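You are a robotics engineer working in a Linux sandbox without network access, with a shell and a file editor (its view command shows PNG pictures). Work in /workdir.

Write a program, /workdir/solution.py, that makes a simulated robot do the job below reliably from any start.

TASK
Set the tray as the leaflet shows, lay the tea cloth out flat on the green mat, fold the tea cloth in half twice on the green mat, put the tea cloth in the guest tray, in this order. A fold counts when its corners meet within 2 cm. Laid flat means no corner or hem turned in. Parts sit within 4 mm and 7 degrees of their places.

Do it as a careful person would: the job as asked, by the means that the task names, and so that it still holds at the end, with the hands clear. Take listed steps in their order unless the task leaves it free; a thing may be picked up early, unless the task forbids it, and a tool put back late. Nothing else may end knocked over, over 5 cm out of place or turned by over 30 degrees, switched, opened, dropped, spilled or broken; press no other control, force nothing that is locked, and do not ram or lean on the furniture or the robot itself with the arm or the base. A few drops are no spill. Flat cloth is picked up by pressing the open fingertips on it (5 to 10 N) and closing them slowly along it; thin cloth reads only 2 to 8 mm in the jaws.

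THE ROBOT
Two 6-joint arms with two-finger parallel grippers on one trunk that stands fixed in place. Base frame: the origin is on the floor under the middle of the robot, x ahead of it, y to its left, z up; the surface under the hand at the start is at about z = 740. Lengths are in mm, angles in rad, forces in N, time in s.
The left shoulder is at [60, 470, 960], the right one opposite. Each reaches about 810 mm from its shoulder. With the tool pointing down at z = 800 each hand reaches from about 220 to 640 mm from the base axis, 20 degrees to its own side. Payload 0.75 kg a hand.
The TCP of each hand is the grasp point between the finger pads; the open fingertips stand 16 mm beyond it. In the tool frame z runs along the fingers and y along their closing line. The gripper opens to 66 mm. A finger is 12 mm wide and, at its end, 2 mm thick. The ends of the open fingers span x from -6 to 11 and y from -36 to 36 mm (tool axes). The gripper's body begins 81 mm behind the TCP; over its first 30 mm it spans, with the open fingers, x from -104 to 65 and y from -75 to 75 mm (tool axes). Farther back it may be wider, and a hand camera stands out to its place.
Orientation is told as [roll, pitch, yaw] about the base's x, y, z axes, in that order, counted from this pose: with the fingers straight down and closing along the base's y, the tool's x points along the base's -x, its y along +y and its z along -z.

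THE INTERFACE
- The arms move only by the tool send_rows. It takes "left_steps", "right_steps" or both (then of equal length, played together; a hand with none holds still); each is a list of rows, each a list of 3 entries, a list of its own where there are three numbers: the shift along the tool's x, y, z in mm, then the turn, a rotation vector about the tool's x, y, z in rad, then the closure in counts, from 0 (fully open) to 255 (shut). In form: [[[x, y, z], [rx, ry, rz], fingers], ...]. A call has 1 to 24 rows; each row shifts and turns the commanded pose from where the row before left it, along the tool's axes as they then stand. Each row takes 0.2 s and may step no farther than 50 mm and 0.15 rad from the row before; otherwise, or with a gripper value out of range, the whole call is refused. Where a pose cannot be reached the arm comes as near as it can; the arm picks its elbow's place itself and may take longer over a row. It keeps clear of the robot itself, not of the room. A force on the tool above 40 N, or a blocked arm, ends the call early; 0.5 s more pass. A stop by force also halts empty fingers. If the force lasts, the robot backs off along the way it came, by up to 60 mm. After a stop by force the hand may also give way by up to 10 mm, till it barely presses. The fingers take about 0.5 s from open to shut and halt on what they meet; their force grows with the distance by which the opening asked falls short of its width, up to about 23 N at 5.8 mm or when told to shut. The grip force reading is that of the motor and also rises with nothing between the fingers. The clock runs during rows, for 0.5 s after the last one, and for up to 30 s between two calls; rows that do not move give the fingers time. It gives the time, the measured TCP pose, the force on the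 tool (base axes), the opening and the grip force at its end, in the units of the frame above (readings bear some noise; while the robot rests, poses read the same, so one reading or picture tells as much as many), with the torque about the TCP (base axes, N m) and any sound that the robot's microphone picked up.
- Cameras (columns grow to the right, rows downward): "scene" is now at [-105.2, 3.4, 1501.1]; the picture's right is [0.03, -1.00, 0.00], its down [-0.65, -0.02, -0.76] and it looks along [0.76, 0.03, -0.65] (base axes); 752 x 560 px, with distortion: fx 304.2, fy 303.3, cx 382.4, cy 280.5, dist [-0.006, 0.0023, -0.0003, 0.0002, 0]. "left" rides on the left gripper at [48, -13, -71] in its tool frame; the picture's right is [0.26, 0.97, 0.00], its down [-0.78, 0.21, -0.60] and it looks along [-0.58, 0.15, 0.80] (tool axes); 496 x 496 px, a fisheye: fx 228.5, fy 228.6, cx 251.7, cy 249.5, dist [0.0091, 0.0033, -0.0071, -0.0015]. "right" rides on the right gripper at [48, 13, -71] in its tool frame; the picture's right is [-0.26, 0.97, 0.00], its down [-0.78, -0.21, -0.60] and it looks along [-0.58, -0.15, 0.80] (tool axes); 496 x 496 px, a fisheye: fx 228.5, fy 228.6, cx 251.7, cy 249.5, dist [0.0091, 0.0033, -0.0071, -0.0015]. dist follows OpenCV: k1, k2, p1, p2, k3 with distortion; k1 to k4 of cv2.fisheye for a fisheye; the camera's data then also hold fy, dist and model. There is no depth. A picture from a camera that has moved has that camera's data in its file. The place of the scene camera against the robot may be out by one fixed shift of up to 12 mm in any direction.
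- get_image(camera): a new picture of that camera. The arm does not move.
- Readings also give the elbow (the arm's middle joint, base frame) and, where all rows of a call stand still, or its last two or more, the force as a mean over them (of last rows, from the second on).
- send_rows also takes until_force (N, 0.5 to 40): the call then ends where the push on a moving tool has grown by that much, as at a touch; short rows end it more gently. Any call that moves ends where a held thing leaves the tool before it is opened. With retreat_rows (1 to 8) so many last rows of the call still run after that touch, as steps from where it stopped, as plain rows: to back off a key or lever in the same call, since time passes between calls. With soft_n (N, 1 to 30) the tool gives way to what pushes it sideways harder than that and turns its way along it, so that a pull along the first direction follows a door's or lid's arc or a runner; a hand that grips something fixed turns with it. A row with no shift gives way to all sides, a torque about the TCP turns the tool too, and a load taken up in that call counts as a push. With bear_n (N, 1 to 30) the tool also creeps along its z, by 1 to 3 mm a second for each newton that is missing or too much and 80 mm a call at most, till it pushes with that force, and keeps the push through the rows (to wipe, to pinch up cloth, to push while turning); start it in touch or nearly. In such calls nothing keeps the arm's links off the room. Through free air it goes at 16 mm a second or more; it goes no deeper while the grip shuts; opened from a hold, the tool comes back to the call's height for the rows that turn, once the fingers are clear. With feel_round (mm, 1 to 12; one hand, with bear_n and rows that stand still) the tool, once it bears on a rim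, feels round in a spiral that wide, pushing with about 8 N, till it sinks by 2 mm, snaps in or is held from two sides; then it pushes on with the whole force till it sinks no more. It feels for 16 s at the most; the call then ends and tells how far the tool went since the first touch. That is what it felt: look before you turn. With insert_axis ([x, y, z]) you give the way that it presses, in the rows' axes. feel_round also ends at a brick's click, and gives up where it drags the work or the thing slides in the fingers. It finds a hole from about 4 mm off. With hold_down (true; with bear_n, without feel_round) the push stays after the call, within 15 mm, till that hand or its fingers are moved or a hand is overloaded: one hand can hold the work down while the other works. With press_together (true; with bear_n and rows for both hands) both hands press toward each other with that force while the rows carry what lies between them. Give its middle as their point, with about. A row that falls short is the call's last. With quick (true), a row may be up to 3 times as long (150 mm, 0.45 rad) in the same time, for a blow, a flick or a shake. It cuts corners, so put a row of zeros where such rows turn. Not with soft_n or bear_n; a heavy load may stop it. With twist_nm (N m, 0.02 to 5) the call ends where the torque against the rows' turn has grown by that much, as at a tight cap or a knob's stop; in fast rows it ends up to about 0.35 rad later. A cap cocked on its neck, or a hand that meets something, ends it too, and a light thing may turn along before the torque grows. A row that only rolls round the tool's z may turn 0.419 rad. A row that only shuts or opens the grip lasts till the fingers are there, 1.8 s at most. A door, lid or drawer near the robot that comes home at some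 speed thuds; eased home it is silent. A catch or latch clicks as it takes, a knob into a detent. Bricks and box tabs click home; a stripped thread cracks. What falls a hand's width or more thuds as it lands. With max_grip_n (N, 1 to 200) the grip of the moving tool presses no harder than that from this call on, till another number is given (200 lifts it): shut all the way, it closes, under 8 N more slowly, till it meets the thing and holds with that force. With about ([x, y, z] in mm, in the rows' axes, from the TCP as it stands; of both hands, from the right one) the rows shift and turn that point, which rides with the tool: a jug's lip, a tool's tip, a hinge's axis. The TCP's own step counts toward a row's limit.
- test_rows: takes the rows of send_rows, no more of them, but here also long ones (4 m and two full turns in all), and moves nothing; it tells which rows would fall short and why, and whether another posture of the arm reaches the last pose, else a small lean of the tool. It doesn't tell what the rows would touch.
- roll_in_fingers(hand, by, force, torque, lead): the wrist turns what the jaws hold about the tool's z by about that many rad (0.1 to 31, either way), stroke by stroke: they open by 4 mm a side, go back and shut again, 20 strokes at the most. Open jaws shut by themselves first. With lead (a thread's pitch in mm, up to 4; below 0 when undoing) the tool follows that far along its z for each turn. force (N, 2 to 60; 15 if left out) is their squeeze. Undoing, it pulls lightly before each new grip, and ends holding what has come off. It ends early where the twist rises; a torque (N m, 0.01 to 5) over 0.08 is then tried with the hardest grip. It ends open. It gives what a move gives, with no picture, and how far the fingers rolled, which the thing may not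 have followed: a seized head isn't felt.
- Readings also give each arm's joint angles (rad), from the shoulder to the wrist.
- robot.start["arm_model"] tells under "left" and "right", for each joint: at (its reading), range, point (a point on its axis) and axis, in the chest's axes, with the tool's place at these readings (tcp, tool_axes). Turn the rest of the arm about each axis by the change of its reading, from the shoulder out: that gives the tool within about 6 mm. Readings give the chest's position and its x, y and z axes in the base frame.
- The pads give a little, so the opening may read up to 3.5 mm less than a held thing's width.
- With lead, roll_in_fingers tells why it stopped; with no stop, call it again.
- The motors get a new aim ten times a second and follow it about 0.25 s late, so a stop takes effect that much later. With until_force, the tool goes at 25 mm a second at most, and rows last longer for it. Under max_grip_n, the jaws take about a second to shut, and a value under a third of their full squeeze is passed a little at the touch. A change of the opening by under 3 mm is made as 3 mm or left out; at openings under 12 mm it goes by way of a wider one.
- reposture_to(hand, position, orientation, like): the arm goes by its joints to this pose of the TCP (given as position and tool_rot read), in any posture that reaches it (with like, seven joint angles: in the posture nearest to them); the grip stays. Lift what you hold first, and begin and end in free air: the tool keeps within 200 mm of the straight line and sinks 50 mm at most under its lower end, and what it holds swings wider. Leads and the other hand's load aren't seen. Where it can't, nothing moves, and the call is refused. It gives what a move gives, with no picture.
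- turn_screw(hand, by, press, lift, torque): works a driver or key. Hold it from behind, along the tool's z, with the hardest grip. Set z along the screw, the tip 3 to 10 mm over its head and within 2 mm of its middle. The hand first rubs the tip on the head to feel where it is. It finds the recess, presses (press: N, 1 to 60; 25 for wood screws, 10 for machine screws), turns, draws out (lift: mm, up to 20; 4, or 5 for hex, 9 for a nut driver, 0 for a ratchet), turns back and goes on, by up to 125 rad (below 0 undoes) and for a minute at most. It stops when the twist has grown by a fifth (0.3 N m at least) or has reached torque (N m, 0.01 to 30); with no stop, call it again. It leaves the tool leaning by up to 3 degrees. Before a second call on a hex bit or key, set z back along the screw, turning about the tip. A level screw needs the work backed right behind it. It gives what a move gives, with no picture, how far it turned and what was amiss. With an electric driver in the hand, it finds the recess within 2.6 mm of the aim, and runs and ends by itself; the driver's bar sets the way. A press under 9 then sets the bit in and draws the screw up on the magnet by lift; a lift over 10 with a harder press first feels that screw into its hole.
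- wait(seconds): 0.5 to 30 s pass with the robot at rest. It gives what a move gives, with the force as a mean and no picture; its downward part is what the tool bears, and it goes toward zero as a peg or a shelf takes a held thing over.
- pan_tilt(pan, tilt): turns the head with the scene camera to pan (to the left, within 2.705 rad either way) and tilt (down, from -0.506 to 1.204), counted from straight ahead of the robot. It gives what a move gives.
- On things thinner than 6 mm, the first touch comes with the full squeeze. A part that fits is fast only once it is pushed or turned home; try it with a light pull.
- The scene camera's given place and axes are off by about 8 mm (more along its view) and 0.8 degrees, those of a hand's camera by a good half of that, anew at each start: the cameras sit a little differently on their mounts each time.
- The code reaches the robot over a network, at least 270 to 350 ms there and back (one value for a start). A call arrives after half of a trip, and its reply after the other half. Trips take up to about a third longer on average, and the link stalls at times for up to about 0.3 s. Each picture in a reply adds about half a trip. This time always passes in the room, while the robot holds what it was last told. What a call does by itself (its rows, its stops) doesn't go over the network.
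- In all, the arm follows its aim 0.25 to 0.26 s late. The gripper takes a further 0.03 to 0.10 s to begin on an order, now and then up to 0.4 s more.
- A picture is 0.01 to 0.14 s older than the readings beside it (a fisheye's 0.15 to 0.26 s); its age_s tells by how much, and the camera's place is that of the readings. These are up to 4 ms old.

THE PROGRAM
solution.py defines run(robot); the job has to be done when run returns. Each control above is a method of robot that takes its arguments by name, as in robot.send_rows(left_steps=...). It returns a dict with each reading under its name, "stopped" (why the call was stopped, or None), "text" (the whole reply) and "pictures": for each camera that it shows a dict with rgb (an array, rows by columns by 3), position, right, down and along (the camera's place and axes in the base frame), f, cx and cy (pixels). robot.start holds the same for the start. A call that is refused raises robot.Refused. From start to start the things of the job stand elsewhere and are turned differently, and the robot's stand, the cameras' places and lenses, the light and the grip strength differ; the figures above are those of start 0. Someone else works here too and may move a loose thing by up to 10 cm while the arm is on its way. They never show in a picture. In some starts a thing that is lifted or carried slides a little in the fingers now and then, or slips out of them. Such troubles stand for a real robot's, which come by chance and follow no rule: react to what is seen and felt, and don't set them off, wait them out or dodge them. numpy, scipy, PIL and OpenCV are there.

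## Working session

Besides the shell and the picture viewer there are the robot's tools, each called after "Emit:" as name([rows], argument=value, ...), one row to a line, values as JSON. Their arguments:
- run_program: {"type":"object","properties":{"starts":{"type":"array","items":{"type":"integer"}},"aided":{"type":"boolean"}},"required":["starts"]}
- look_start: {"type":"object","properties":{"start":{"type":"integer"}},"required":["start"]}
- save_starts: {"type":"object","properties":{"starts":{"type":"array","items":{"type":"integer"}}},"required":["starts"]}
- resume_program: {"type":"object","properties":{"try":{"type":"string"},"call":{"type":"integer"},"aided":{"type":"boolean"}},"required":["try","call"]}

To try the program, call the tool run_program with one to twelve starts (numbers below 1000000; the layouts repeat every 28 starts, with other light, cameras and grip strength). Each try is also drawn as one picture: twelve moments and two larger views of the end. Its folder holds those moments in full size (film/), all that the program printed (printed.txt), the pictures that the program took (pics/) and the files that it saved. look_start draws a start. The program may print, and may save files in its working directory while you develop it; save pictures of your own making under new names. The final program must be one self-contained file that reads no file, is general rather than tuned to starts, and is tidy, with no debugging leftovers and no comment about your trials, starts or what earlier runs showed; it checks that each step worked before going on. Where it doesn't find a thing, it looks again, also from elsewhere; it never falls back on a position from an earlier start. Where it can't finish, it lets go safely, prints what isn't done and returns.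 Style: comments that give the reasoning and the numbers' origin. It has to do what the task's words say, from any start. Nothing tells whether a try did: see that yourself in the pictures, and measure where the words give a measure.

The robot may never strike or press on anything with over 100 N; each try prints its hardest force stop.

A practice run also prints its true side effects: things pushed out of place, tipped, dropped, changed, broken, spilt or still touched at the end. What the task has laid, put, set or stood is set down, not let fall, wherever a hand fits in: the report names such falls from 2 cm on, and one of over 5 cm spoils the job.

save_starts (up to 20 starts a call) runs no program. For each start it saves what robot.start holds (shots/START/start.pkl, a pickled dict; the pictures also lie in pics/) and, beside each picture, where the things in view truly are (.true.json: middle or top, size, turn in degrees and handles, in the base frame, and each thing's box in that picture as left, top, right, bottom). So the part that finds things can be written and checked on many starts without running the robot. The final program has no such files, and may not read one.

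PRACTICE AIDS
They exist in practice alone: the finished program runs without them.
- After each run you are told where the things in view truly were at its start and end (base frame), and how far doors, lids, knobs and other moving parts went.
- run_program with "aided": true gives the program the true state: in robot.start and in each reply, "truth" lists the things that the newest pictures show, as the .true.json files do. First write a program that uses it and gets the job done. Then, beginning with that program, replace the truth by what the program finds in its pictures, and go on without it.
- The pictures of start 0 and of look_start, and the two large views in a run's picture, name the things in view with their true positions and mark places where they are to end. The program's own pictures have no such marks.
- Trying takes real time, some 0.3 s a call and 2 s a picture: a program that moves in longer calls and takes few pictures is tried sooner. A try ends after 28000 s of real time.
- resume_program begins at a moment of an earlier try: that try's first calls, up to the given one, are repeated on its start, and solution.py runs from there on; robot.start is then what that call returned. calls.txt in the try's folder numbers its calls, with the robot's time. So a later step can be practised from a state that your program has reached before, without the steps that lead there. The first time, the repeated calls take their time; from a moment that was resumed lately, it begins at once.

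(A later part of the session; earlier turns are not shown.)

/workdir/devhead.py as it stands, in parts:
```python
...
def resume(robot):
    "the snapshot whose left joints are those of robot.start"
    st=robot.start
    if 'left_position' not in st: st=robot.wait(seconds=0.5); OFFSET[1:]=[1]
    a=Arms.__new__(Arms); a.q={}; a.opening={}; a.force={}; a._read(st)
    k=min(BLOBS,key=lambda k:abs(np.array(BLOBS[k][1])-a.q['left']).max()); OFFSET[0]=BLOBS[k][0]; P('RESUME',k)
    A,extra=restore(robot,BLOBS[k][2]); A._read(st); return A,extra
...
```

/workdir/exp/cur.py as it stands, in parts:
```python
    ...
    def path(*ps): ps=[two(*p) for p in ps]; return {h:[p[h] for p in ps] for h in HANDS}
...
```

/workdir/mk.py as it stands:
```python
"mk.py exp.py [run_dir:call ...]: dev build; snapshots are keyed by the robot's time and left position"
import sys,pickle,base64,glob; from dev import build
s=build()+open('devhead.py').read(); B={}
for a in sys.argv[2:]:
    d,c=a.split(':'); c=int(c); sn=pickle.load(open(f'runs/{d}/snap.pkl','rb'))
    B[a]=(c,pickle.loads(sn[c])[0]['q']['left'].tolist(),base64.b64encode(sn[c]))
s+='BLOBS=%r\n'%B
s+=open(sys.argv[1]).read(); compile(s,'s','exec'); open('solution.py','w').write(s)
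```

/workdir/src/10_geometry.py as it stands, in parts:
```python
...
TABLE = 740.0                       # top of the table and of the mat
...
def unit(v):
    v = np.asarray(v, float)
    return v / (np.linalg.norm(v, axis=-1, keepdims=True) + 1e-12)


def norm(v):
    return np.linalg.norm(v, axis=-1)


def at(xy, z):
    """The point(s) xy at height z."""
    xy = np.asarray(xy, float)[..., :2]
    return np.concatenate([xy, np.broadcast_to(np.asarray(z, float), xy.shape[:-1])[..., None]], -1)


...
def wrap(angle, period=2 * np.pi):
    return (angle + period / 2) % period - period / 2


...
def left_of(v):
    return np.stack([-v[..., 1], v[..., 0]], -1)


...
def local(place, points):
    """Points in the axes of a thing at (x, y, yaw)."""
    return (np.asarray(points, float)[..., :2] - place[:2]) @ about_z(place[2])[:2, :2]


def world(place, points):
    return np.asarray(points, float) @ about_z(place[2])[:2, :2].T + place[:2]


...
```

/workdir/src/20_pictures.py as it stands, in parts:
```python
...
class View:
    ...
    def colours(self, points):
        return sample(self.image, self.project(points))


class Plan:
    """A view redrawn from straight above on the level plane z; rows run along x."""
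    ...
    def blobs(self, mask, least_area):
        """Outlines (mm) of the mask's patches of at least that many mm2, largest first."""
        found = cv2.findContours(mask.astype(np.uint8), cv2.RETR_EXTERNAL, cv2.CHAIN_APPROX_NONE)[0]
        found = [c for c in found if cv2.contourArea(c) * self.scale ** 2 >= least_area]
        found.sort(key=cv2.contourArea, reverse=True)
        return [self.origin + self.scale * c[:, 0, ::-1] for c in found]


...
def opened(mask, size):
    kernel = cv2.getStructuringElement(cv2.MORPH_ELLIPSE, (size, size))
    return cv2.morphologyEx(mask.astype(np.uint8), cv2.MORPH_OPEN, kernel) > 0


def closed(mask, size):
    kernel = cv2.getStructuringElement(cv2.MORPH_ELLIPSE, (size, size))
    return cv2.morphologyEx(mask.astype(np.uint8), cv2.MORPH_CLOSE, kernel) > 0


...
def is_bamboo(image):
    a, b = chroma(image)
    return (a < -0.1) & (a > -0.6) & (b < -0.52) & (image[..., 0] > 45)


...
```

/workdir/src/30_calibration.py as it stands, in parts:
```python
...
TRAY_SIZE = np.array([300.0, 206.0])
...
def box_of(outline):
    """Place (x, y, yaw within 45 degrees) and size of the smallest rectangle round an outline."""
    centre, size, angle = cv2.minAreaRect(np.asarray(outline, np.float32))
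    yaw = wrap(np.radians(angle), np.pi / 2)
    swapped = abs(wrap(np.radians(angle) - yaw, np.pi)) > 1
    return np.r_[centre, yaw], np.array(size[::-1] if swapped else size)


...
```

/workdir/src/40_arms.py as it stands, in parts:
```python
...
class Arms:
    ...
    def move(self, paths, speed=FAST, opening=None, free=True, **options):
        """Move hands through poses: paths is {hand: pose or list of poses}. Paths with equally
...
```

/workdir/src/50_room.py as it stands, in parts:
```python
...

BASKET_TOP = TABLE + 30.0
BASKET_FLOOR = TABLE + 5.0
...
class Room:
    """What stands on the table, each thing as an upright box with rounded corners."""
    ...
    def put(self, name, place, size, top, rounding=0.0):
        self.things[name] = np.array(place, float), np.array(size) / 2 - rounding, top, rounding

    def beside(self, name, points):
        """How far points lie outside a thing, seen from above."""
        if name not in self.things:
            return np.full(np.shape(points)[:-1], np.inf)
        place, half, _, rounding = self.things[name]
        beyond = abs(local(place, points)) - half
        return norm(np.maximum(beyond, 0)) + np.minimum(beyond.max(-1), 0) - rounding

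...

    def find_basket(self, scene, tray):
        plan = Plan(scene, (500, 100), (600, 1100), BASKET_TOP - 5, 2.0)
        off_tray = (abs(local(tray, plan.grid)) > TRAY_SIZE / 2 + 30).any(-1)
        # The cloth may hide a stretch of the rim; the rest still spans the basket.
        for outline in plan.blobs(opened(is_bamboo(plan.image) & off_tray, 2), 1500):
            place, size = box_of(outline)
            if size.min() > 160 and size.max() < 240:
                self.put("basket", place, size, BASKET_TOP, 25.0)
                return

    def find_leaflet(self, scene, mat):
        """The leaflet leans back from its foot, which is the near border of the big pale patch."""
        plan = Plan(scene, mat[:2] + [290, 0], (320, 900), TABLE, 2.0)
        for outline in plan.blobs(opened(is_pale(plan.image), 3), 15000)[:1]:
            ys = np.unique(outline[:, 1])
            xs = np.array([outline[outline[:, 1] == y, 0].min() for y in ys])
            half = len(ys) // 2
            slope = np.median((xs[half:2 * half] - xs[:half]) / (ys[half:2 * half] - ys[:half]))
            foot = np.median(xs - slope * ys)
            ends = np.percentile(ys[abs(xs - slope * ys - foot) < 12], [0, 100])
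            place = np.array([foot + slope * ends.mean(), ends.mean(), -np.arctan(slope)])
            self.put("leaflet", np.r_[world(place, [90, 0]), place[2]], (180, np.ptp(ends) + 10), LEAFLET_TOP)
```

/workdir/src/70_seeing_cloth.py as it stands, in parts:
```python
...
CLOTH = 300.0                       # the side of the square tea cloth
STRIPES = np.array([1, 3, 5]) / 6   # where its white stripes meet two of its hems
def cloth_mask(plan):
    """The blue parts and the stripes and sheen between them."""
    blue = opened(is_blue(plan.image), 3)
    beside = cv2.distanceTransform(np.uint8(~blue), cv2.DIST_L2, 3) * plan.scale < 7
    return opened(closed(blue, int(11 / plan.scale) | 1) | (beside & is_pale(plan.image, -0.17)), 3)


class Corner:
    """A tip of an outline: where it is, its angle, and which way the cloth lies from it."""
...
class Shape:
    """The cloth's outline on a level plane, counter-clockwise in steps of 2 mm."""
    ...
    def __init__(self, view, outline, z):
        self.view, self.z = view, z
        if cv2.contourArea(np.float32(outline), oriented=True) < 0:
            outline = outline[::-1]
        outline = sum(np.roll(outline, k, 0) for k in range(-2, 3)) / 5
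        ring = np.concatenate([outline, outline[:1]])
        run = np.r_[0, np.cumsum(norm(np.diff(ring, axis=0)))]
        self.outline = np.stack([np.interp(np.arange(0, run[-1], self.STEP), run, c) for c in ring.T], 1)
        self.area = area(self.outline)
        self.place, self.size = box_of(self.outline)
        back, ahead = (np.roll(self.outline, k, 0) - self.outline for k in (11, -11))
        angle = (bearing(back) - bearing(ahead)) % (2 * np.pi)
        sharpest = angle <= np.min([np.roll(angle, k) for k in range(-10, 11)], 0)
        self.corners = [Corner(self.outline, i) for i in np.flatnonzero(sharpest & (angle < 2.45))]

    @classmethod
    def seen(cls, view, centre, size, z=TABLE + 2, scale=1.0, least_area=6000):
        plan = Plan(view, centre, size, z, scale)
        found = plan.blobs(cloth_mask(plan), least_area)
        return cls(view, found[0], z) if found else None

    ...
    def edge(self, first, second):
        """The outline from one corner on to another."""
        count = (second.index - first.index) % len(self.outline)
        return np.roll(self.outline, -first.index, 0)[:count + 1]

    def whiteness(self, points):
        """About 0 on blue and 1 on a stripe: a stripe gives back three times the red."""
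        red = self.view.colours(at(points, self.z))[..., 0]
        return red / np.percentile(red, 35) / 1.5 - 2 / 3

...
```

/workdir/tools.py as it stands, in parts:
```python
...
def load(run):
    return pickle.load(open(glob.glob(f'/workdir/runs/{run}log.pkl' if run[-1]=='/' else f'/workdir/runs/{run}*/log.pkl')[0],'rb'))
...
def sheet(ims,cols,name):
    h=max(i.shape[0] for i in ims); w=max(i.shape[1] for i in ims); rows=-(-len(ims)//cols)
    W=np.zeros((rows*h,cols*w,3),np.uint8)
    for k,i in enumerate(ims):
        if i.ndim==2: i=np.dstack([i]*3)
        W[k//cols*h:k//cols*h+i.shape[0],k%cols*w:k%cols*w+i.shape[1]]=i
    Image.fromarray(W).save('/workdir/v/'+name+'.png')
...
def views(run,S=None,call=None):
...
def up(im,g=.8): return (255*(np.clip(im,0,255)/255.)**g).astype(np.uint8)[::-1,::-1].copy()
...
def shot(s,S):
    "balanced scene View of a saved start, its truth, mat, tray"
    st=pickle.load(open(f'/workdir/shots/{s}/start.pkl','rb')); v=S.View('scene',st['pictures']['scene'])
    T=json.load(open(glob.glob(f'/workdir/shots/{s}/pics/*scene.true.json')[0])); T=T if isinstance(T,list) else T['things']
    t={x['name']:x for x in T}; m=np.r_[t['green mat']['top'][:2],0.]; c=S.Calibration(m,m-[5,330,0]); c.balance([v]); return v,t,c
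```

View /workdir/v/a.png

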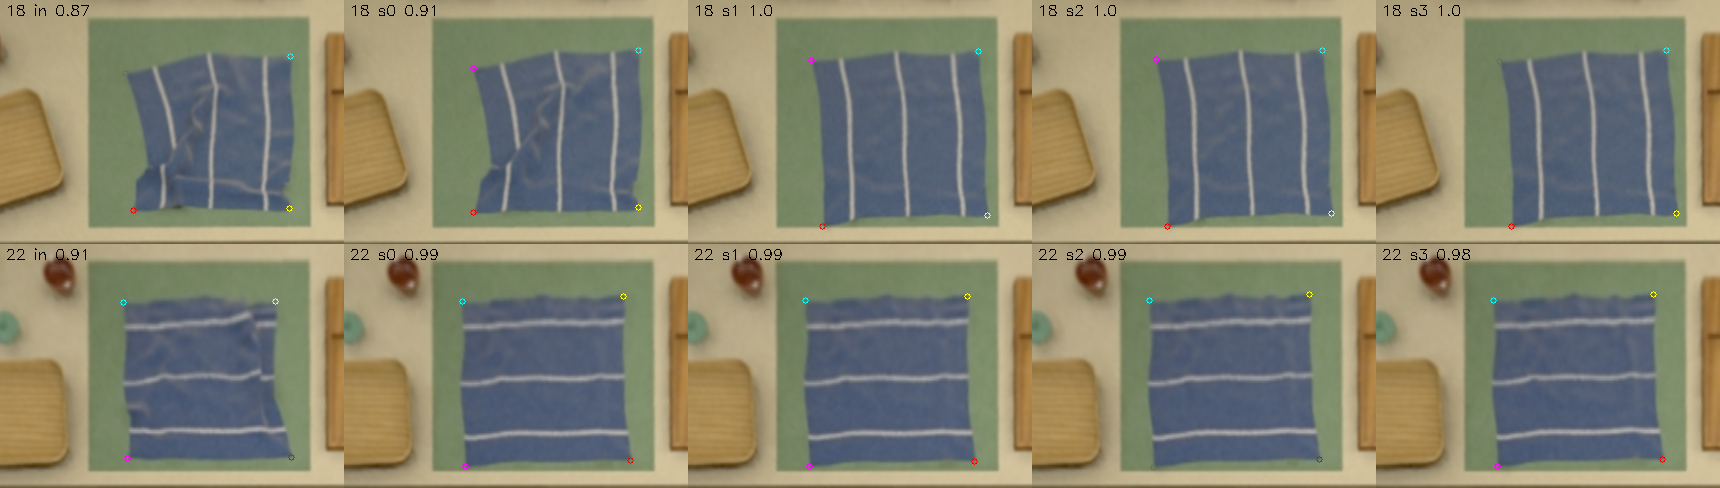

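```bash
cd /workdir
cat exp/e19.py | cut -c1-200; echo ----; cat exp/e22.py | cut -c1-200; echo ----; cat exp/e21.py | cut -c1-200; echo ---; cat exp/e23.py | cut -c1-200
```

```text
@harness
def run(robot):
    A,_=restore(robot,BLOB); m=A.calibration.value['mat']
    C=cl(A)[:,:2]; a,b,c,d=C
    l=(a+d)/2; r=(b+c)/2-[4,0]; u=unit(r-l)
    P(pinch(A,{'left':(l+u*16,bearing(u)),'right':(r-u*16,bearing(-u))},w=56,up=20,look=False)); gap(A,'pinched'); [A.look(h) for h in HANDS]; snap(A)
    p0={h:A.pose(h) for h in HANDS}
    def path(*ps): return {h:[lean_pose(A,h,[x,p0[h][0][1]+SIDE[h]*2,z],bearing(u*SIDE[h])) for x,z in ps] for h in HANDS}
    A.move(path((450,840),(470,915)),14); gap(A,'hanging'); [A.look(h) for h in HANDS]; snap(A)
    A.move(path((450,890),(400,840),(340,780),(310,756)),14); gap(A,'laid'); snap(A)
    A.grip(HANDS,[32]); gap(A,'opened')
    A.move({h:(A.pose(h)[0]-A.pose(h)[1][:,2]*60,A.pose(h)[1]) for h in HANDS},12); [A.look(h) for h in HANDS]; A.park(); gap(A,'free'); snap(A)
----
@harness
def run(robot):
    A,_=restore(robot,BLOB); m=A.calibration.value['mat']
    p0={h:A.pose(h) for h in HANDS}
    def path(*ps): return {h:[([p0[h][0][0],y,z],p0[h][1]) for y,z in ps] for h in HANDS}
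    def fix(P_): return {h:[swung(A,h,p,R) for p,R in v] for h,v in P_.items()}
    A.move(fix(path((40,915),(20,890),(-30,840),(-90,780),(-120,760))),14); gap(A,'laid',ALL); snap(A)
    A.grip(HANDS,[32]); gap(A,'opened',ALL)
    A.move({h:(A.pose(h)[0]-A.pose(h)[1][:,2]*70,A.pose(h)[1]) for h in HANDS},12); [A.look(h) for h in HANDS]; A.park(['left']); A.park(['right']); C=gap(A,'free',ALL); P(truth('tea cloth')); snap(A)
    closeup(A,'right',[370,-50],z=880,yaw=0.); A.park(['right'])
----
@harness
def run(robot):
    A,_=restore(robot,BLOB); m=A.calibration.value['mat']
    C=cl(A)[:,:2]; a,b,c,d=C; u=unit(a+d-b-c); n=np.array([u[1],-u[0]])
    far=C.mean(0)-n*17; near=C.mean(0)-n*128
    A.move({'left':lean_pose(A,'left',at(near+[-30,60],860),0,.65)})
    P(pinch(A,{'right':(far,bearing(n)),'left':(near,bearing(n),.65)},w=60,up=20,look=False,floor=741)); gap(A,'pinched',ALL); [A.look(h) for h in HANDS]; snap(A)
    p0={h:A.pose(h) for h in HANDS}
    def path(*ps): return {h:[(at(p0[h][0][:2]+u*y+[10,0],z),p0[h][1]) for y,z in ps] for h in HANDS}
    A.move(path((0,840),(20,915)),14); gap(A,'hanging',ALL); [A.look(h) for h in HANDS]; snap(A)
    A.move(path((0,890),(-50,840),(-110,780),(-140,760)),14); gap(A,'laid',ALL); snap(A)
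    A.grip(HANDS,[32]); gap(A,'opened',ALL)
    A.move({h:(A.pose(h)[0]-A.pose(h)[1][:,2]*70,A.pose(h)[1]) for h in HANDS},12); [A.look(h) for h in HANDS]; A.park(['left']); A.park(['right']); gap(A,'free',ALL); snap(A)
---
@harness
def run(robot):
    A,_=restore(robot,BLOB); m=A.calibration.value['mat']; t=A.calibration.value['tray']; h='right'
    cl(A); K=tomine(A,truth('tea cloth')['corners'])[:,:2]; P(K,t)
    e=(K[1]+K[2])/2; n=unit(K[2]-K[1]); u=np.array([-n[1],n[0]])
    P(pinch(A,{h:(e+u*18,bearing(n))},w=62,up=15,look=True,floor=742)); gap(A,'pinched',ALL); snap(A)
    p,R=A.pose(h); goal=world(t,[-47,0]); R1=tool_axes(0.)
    A.move({h:(at([goal[0],t[1]+150],800),R1)},12); gap(A,'before rim',ALL); A.look(h)
    A.move({h:(at([goal[0],t[1]+20],800),R1)},12); gap(A,'on rim',ALL)
    A.move({h:[(at([goal[0],t[1]-40],785),R1),(at([goal[0],t[1]-62],762),R1)]},12); gap(A,'laid',ALL)
    A.grip([h],[32]); A.move({h:(at(A.pose(h)[0],880),R1)},12); A.look(h); A.park([h]); gap(A,'free',ALL); P(truth('tea cloth')); snap(A)
```

```bash
cd /workdir && python3 - <<'E'
s=open('src/70_seeing_cloth.py').read()
i=s.index('    def whiteness'); s=s[:i]+'''    def _stripes(self, corner, way):
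        """How far from a corner white stripes meet the outline, going on (1) or back (-1)."""
        steps = np.arange(9, 50)
        rim = self.outline[(corner.index + way * steps) % len(self.outline)]
        along = unit(np.roll(self.outline, -4, 0) - np.roll(self.outline, 4, 0))
        inward = left_of(along[(corner.index + way * steps) % len(self.outline)])
        red = np.mean([self.view.colours(at(rim + depth * inward, self.z))[:, 0] for depth in (10, 13, 16)], 0)
        # A stripe gives back about three times the red of the blue ground; sheen up to 1.5 times.
        peaks = (red > 1.6 * np.percentile(red, 40)) & (red >= np.roll(red, 1)) & (red >= np.roll(red, -1))
        return norm(rim[peaks] - corner.tip)

    def _judge(self, corner):
        """At a real corner a stripe meets one of the two hems a sixth of the side away, and none
        meets the other. striped says which (1 ahead, -1 back); it is 0 at the end of a fold."""
        corner.striped = 0
        if 0.9 < corner.angle < 2.0:
            ahead, back = self._stripes(corner, 1), self._stripes(corner, -1)
            for way, these, others in ((1, ahead, back), (-1, back, ahead)):
                if len(these) and (abs(these - STRIPES[0] * CLOTH) < 13).all() and not (others < 75).any():
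                    corner.striped = way

    def hem(self, first, second):
        """Whether the outline from one corner to the next could be one whole hem."""
        length = self.STEP * (len(self.edge(first, second)) - 1)
        return 0.8 * CLOTH < length < 1.1 * CLOTH and norm(first.tip - second.tip) > 0.85 * length
'''
s=s.replace('''        self.corners = [Corner(self.outline, i) for i in np.flatnonzero(sharpest & (angle < 2.45))]
''','''        self.corners = [Corner(self.outline, i) for i in np.flatnonzero(sharpest & (angle < 2.45))]
        for corner in self.corners:
            self._judge(corner)
''')
open('src/70_seeing_cloth.py','w').write(s)
s=open('src/50_room.py').read()
i=s.index('    def find_basket'); j=s.index('    def find_leaflet')
s=s[:i]+'''    def find_basket(self, scene, tray):
        plan = Plan(scene, (500, 100), (600, 1100), BASKET_TOP - 5, 2.0)
        elsewhere = (abs(local(tray, plan.grid)) < TRAY_SIZE / 2 + 30).all(-1) | (self.beside("leaflet", plan.grid) < 0)
        # The cloth may hide stretches of the rim; the rest still spans the basket.
        pieces = plan.blobs(opened(is_bamboo(plan.image) & ~elsewhere, 2), 150)
        if pieces:
            rim = np.concatenate([p for p in pieces if norm(p.mean(0) - pieces[0].mean(0)) < 210])
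            place, size = box_of(rim)
            if size.min() > 160 and size.max() < 240:
                self.put("basket", place, size, BASKET_TOP, 25.0)

'''+s[j:]
open('src/50_room.py','w').write(s)
E
cat > t7.py <<'E'
from tools import *; import dev,os,sys
np.set_printoptions(precision=0,suppress=True,linewidth=200)
S=dev.ns()
if 'b' in sys.argv:
  for s in range(28):
    v,t,c=shot(s,S); R=S.Room(); R.find_leaflet(v,c.value['mat']); R.find_basket(v,c.value['tray']); b=R.things.get('basket')
    print(s,None if b is None else (b[0][:2]-t['bamboo basket']['middle'][:2],2*(b[1]+25),round(np.degrees(S.wrap(b[0][2]-np.radians(t['bamboo basket']['turn']),np.pi/2)))),end='; ')
for d in sorted(glob.glob('runs/'+sys.argv[1]+'*')):
    n=os.path.basename(d); V,c,S=views(n+'/',S); L=load(n+'/'); m=c.value['mat']
    for i,v in V.items():
        tag=L[i][1].get('survey')
        if not tag or tag=='start': continue
        sh=S.Shape.seen(v,m[:2]+[0,50],(560,1100)); t=v.truth
        C=S.world(m,np.array(t['tea cloth']['own_corners'])[:,:2]-t['green mat']['top'][:2]); o=[]
        for k in sh.corners:
            dd=S.norm(C-k.tip); o.append('%s%s%d'%('ABCD'[dd.argmin()] if dd.min()<14 else '.',' +-'[k.striped],np.degrees(k.angle)))
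        print(n[4:],tag,' '.join(o))
E
python3 t7.py '03[234]' b
```

```text
0 None; 1 None; 2 None; 3 None; 4 None; 5 None; 6 None; 7 None; 8 None; 9 None; 10 None; 11 None; 12 None; 13 None; 14 None; 15 None; 16 None; 17 None; 18 None; 19 None; 20 None; 21 None; 22 None; 23 None; 24 None; 25 None; 26 None; 27 None; start1 out B 78 . 137 . 65 . 134 D-83 A 88
start1 mat B 89 D-82 A+74
start1 laid B 87 . 132 . 120 . 100 . 101 A+53
start18 out . 119 B 77 . 137 D-81
start18 mat B 70 D-85 A+74
start18 laid B-62 C+82 D-78 A+82
start2 out . 199 B 87 C 210 . 103 . 113 D-83 . 144
start2 mat A+73 B 63 D-82
start2 laid A+74 B 63 D-81
start22 out B 86 . 123 D-83 A+88
start22 mat B 78 . 103 D-86 A+75
start22 laid A+81 B 91 C+83 D 97
start26 out B 84 . 120 . 123 . 153 D-83 . 70
start26 mat B 87 . 146 D-87 A+73
start26 laid B 54 .-103 C+88 .-85 . 122 . 69 A+73
start8 out . 116 . 110 . 101 . 169 . 106 D 88 . 18
start8 mat . 143 . 103 . 128 A+71
start18 in B-63 C+80 D-82 A+82
start18 s0 B-63 C+84 D-82 A+76
start18 s1 B-80 C+80 D-82 A+84
start18 s2 B-81 C+88 D-81 A+79
start18 s3 B-80 C+86 D-82 A+79
start22 in A+83 B-92 C+85 D 95
start22 s0 A+83 B-88 C+87 D-90
start22 s1 A+76 B-87 C+86 D-88
start22 s2 A+80 B-86 C+86 D-91
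start22 s3 A+75 B-86 C+87 D-90
```

```bash
cd /workdir && python3 - <<'E'
from tools import *; import dev
S=dev.ns(); ims=[]
for s in (0,2,8,22,10,23):
    v,t,c=shot(s,S); R=S.Room(); R.find_leaflet(v,c.value['mat'])
    plan=S.Plan(v,(500,100),(600,1100),765,2.0); m=S.opened(S.is_bamboo(plan.image),2); im=plan.image.copy(); im[m]=[255,0,255]; ims.append(up(im))
sheet(ims,3,'a')
E
```

```text
(no output)
```

View /workdir/v/a.png

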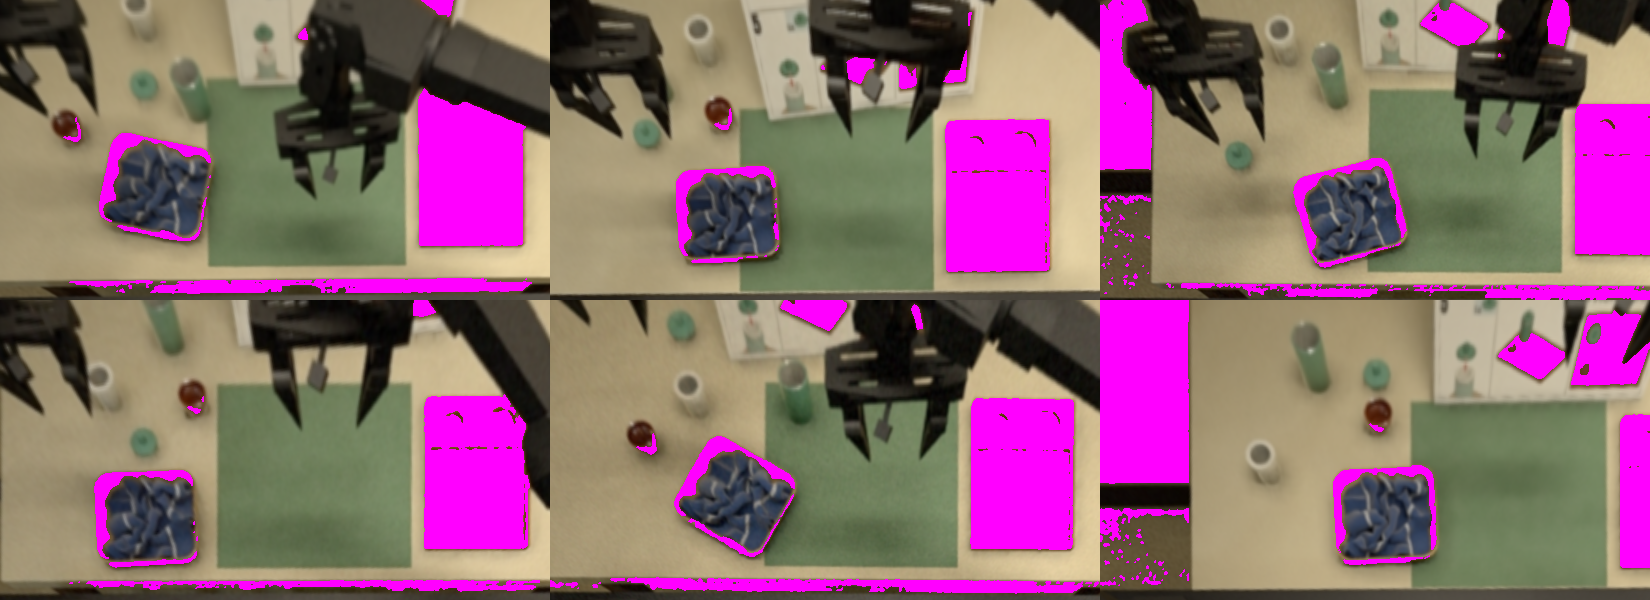

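```bash
cd /workdir && python3 - <<'E'
s=open('src/50_room.py').read()
i=s.index('    def find_basket'); j=s.index('    def find_leaflet')
s=s[:i]+'''    def find_basket(self, scene, tray):
        """By its size. Cloth in it hides stretches of the rim, so it is also tried with the cloth."""
        plan = Plan(scene, (480, 100), (560, 1100), BASKET_TOP - 5, 2.0)
        elsewhere = (abs(local(tray, plan.grid)) < TRAY_SIZE / 2 + 30).all(-1) | (self.beside("leaflet", plan.grid) < 0)
        bamboo = opened(is_bamboo(plan.image) & ~elsewhere, 2)
        for mask in (bamboo, closed(bamboo | cloth_mask(plan), 3)):
            for outline in plan.blobs(mask, 1500):
                place, size = box_of(outline)
                within = (abs(local(place, plan.grid)) < size / 2).all(-1)
                if (abs(np.sort(size) - BASKET_SIZE) < 22).all() and bamboo[within].mean() > 0.05:
                    self.put("basket", place, np.maximum(size, BASKET_SIZE[np.argsort(size)]), BASKET_TOP, 25.0)
                    return

'''+s[j:]
s=s.replace('BASKET_TOP = TABLE + 30.0','BASKET_SIZE = np.array([180.0, 200.0])\nBASKET_TOP = TABLE + 30.0')
open('src/50_room.py','w').write(s)
E
python3 t7.py 'none' b
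```

```text
Traceback (most recent call last):
  File "/workdir/t7.py", line 7, in <module>
    print(s,None if b is None else (b[0][:2]-t['bamboo basket']['middle'][:2],2*(b[1]+25),round(np.degrees(S.wrap(b[0][2]-np.radians(t['bamboo basket']['turn']),np.pi/2)))),end='; ')
                                             ~~~~~~~~~~~~~~~~~~^^^^^^^^^^
KeyError: 'middle'
```

```bash
cd /workdir && python3 - <<'E'
from tools import *; import dev
S=dev.ns(); v,t,c=shot(0,S)
for k,x in t.items(): print(x)
E
sed -i "s/\['middle'\]/['centre']/; s/\['turn'\]/['turned']/" t7.py
```

```text
{'name': 'drip bowl', 'centre': [538.0, 494.0, 755.0], 'size': [56.0, 55.0, 30.0], 'yaw': 112.0, 'tilt': 0, 'foot_top_z': [740.0, 770.0], 'box': [222, 312, 243, 330]}
{'name': 'tea mug', 'centre': [589.0, 247.0, 777.0], 'size': [56.0, 56.0, 74.0], 'yaw': 169.0, 'tilt': 0, 'foot_top_z': [740.0, 814.0], 'box': [302, 293, 323, 321]}
{'name': 'tea infuser', 'centre': [747.0, 346.0, 764.0], 'size': [56.0, 56.0, 49.0], 'yaw': 168.0, 'tilt': 0, 'foot_top_z': [740.0, 789.0], 'box': [286, 268, 302, 287]}
{'name': 'mug lid', 'centre': [633.0, 352.0, 754.0], 'size': [56.0, 56.0, 28.0], 'yaw': -1.0, 'tilt': 0, 'foot_top_z': [740.0, 768.0], 'box': [278, 298, 295, 310]}
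{'name': 'tea cloth', 'centre': [417.0, 321.0, 760.0], 'corners': [[331.0, 248.0, 749.0], [478.0, 221.0, 745.0], [513.0, 392.0, 745.0], [363.0, 422.0, 763.0]], 'top_z': 791.0, 'own_corners': [[359.0, 416.0, 750.0], [331.0, 248.0, 749.0], [463.0, 222.0, 745.0], [513.0, 392.0, 745.0]], 'lies_open': 0.32, 'box': [233, 329, 314, 383]}
{'name': 'green mat', 'top': [465.0, 30.0, 740.0], 'size': [400.0, 380.0], 'yaw': -90.0}
{'name': 'tray', 'top': [413.0, -300.0, 746.0], 'size': [190.0, 190.0], 'yaw': -90.0}
{'name': 'bamboo basket', 'centre': [418.0, 321.0, 755.0], 'size': [200.0, 180.0, 30.0], 'yaw': -102.0, 'tilt': 0, 'foot_top_z': [740.0, 770.0], 'box': [229, 324, 317, 387]}
{'name': 'guest tray', 'centre': [460.0, -300.0, 748.0], 'size': [300.0, 206.0, 16.0], 'yaw': 180.0, 'tilt': 0, 'foot_top_z': [740.0, 756.0], 'box': [447, 310, 545, 399]}
```

```bash
cd /workdir && sed -i "s/\['turned'\]/['yaw']/" t7.py && python3 t7.py none b | sed 's/array//g'
```

```text
0 (([ 5., 16.]), ([193., 210.]), 0); 1 (([17., 19.]), ([180., 201.]), 0); 2 (([1., 1.]), ([188., 202.]), 1); 3 (([11., -6.]), ([191., 201.]), 2); 4 (([10., 18.]), ([192., 200.]), 1); 5 (([17., -1.]), ([180., 205.]), 1); 6 (([-2., 15.]), ([191., 206.]), 1); Traceback (most recent call last):
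  File "/workdir/t7.py", line 7, in <module>
    print(s,None if b is None else (b[0][:2]-t['bamboo basket']['centre'][:2],2*(b[1]+25),round(np.degrees(S.wrap(b[0][2]-np.radians(t['bamboo basket']['yaw']),np.pi/2)))),end='; ')
                                             ~^^^^^^^^^^^^^^^^^
KeyError: 'bamboo basket'
```

```bash
cd /workdir && sed -i "s/None if b is None else/None if b is None else 'ok' if 'bamboo basket' not in t else/" t7.py && python3 t7.py none b | sed 's/array//g; s/[][()]//g; s/\. *,/,/g'
```

```text
0  5, 16, 193, 210, 0; 1 17, 19, 180, 201, 0; 2 1, 1, 188, 202, 1; 3 11, -6, 191, 201, 2; 4 10, 18, 192, 200, 1; 5 17, -1, 180, 205, 1; 6 -2, 15, 191, 206, 1; 7 ok; 8  -8, -11, 187, 203, 0; 9  2, -7, 194, 204, -1; 10 5, 0, 189, 206, 0; 11 -3, -6, 190, 203, 1; 12  4, 19, 180, 201, 0; 13 29, 11, 180, 205, -1; 14 -10,   2, 190, 200, 0; 15 30, 25, 180, 204, 0; 16 -9,  6, 188, 204, -1; 17 11, -0, 193, 209, 0; 18 -2,  8, 190, 200, 0; 19 35, 15, 180, 209, 2; 20  8, 12, 191, 201, 0; 21 -5,  2, 190, 200, -1; 22 -0, -5, 190, 202, 1; 23 25,  1, 180, 203, -1; 24 17,  3, 180, 206, 1; 25 2, 6, 180, 206, 1; 26  9, 11, 196, 204, 0; 27 -12,  -5, 186, 200, 1; 
```

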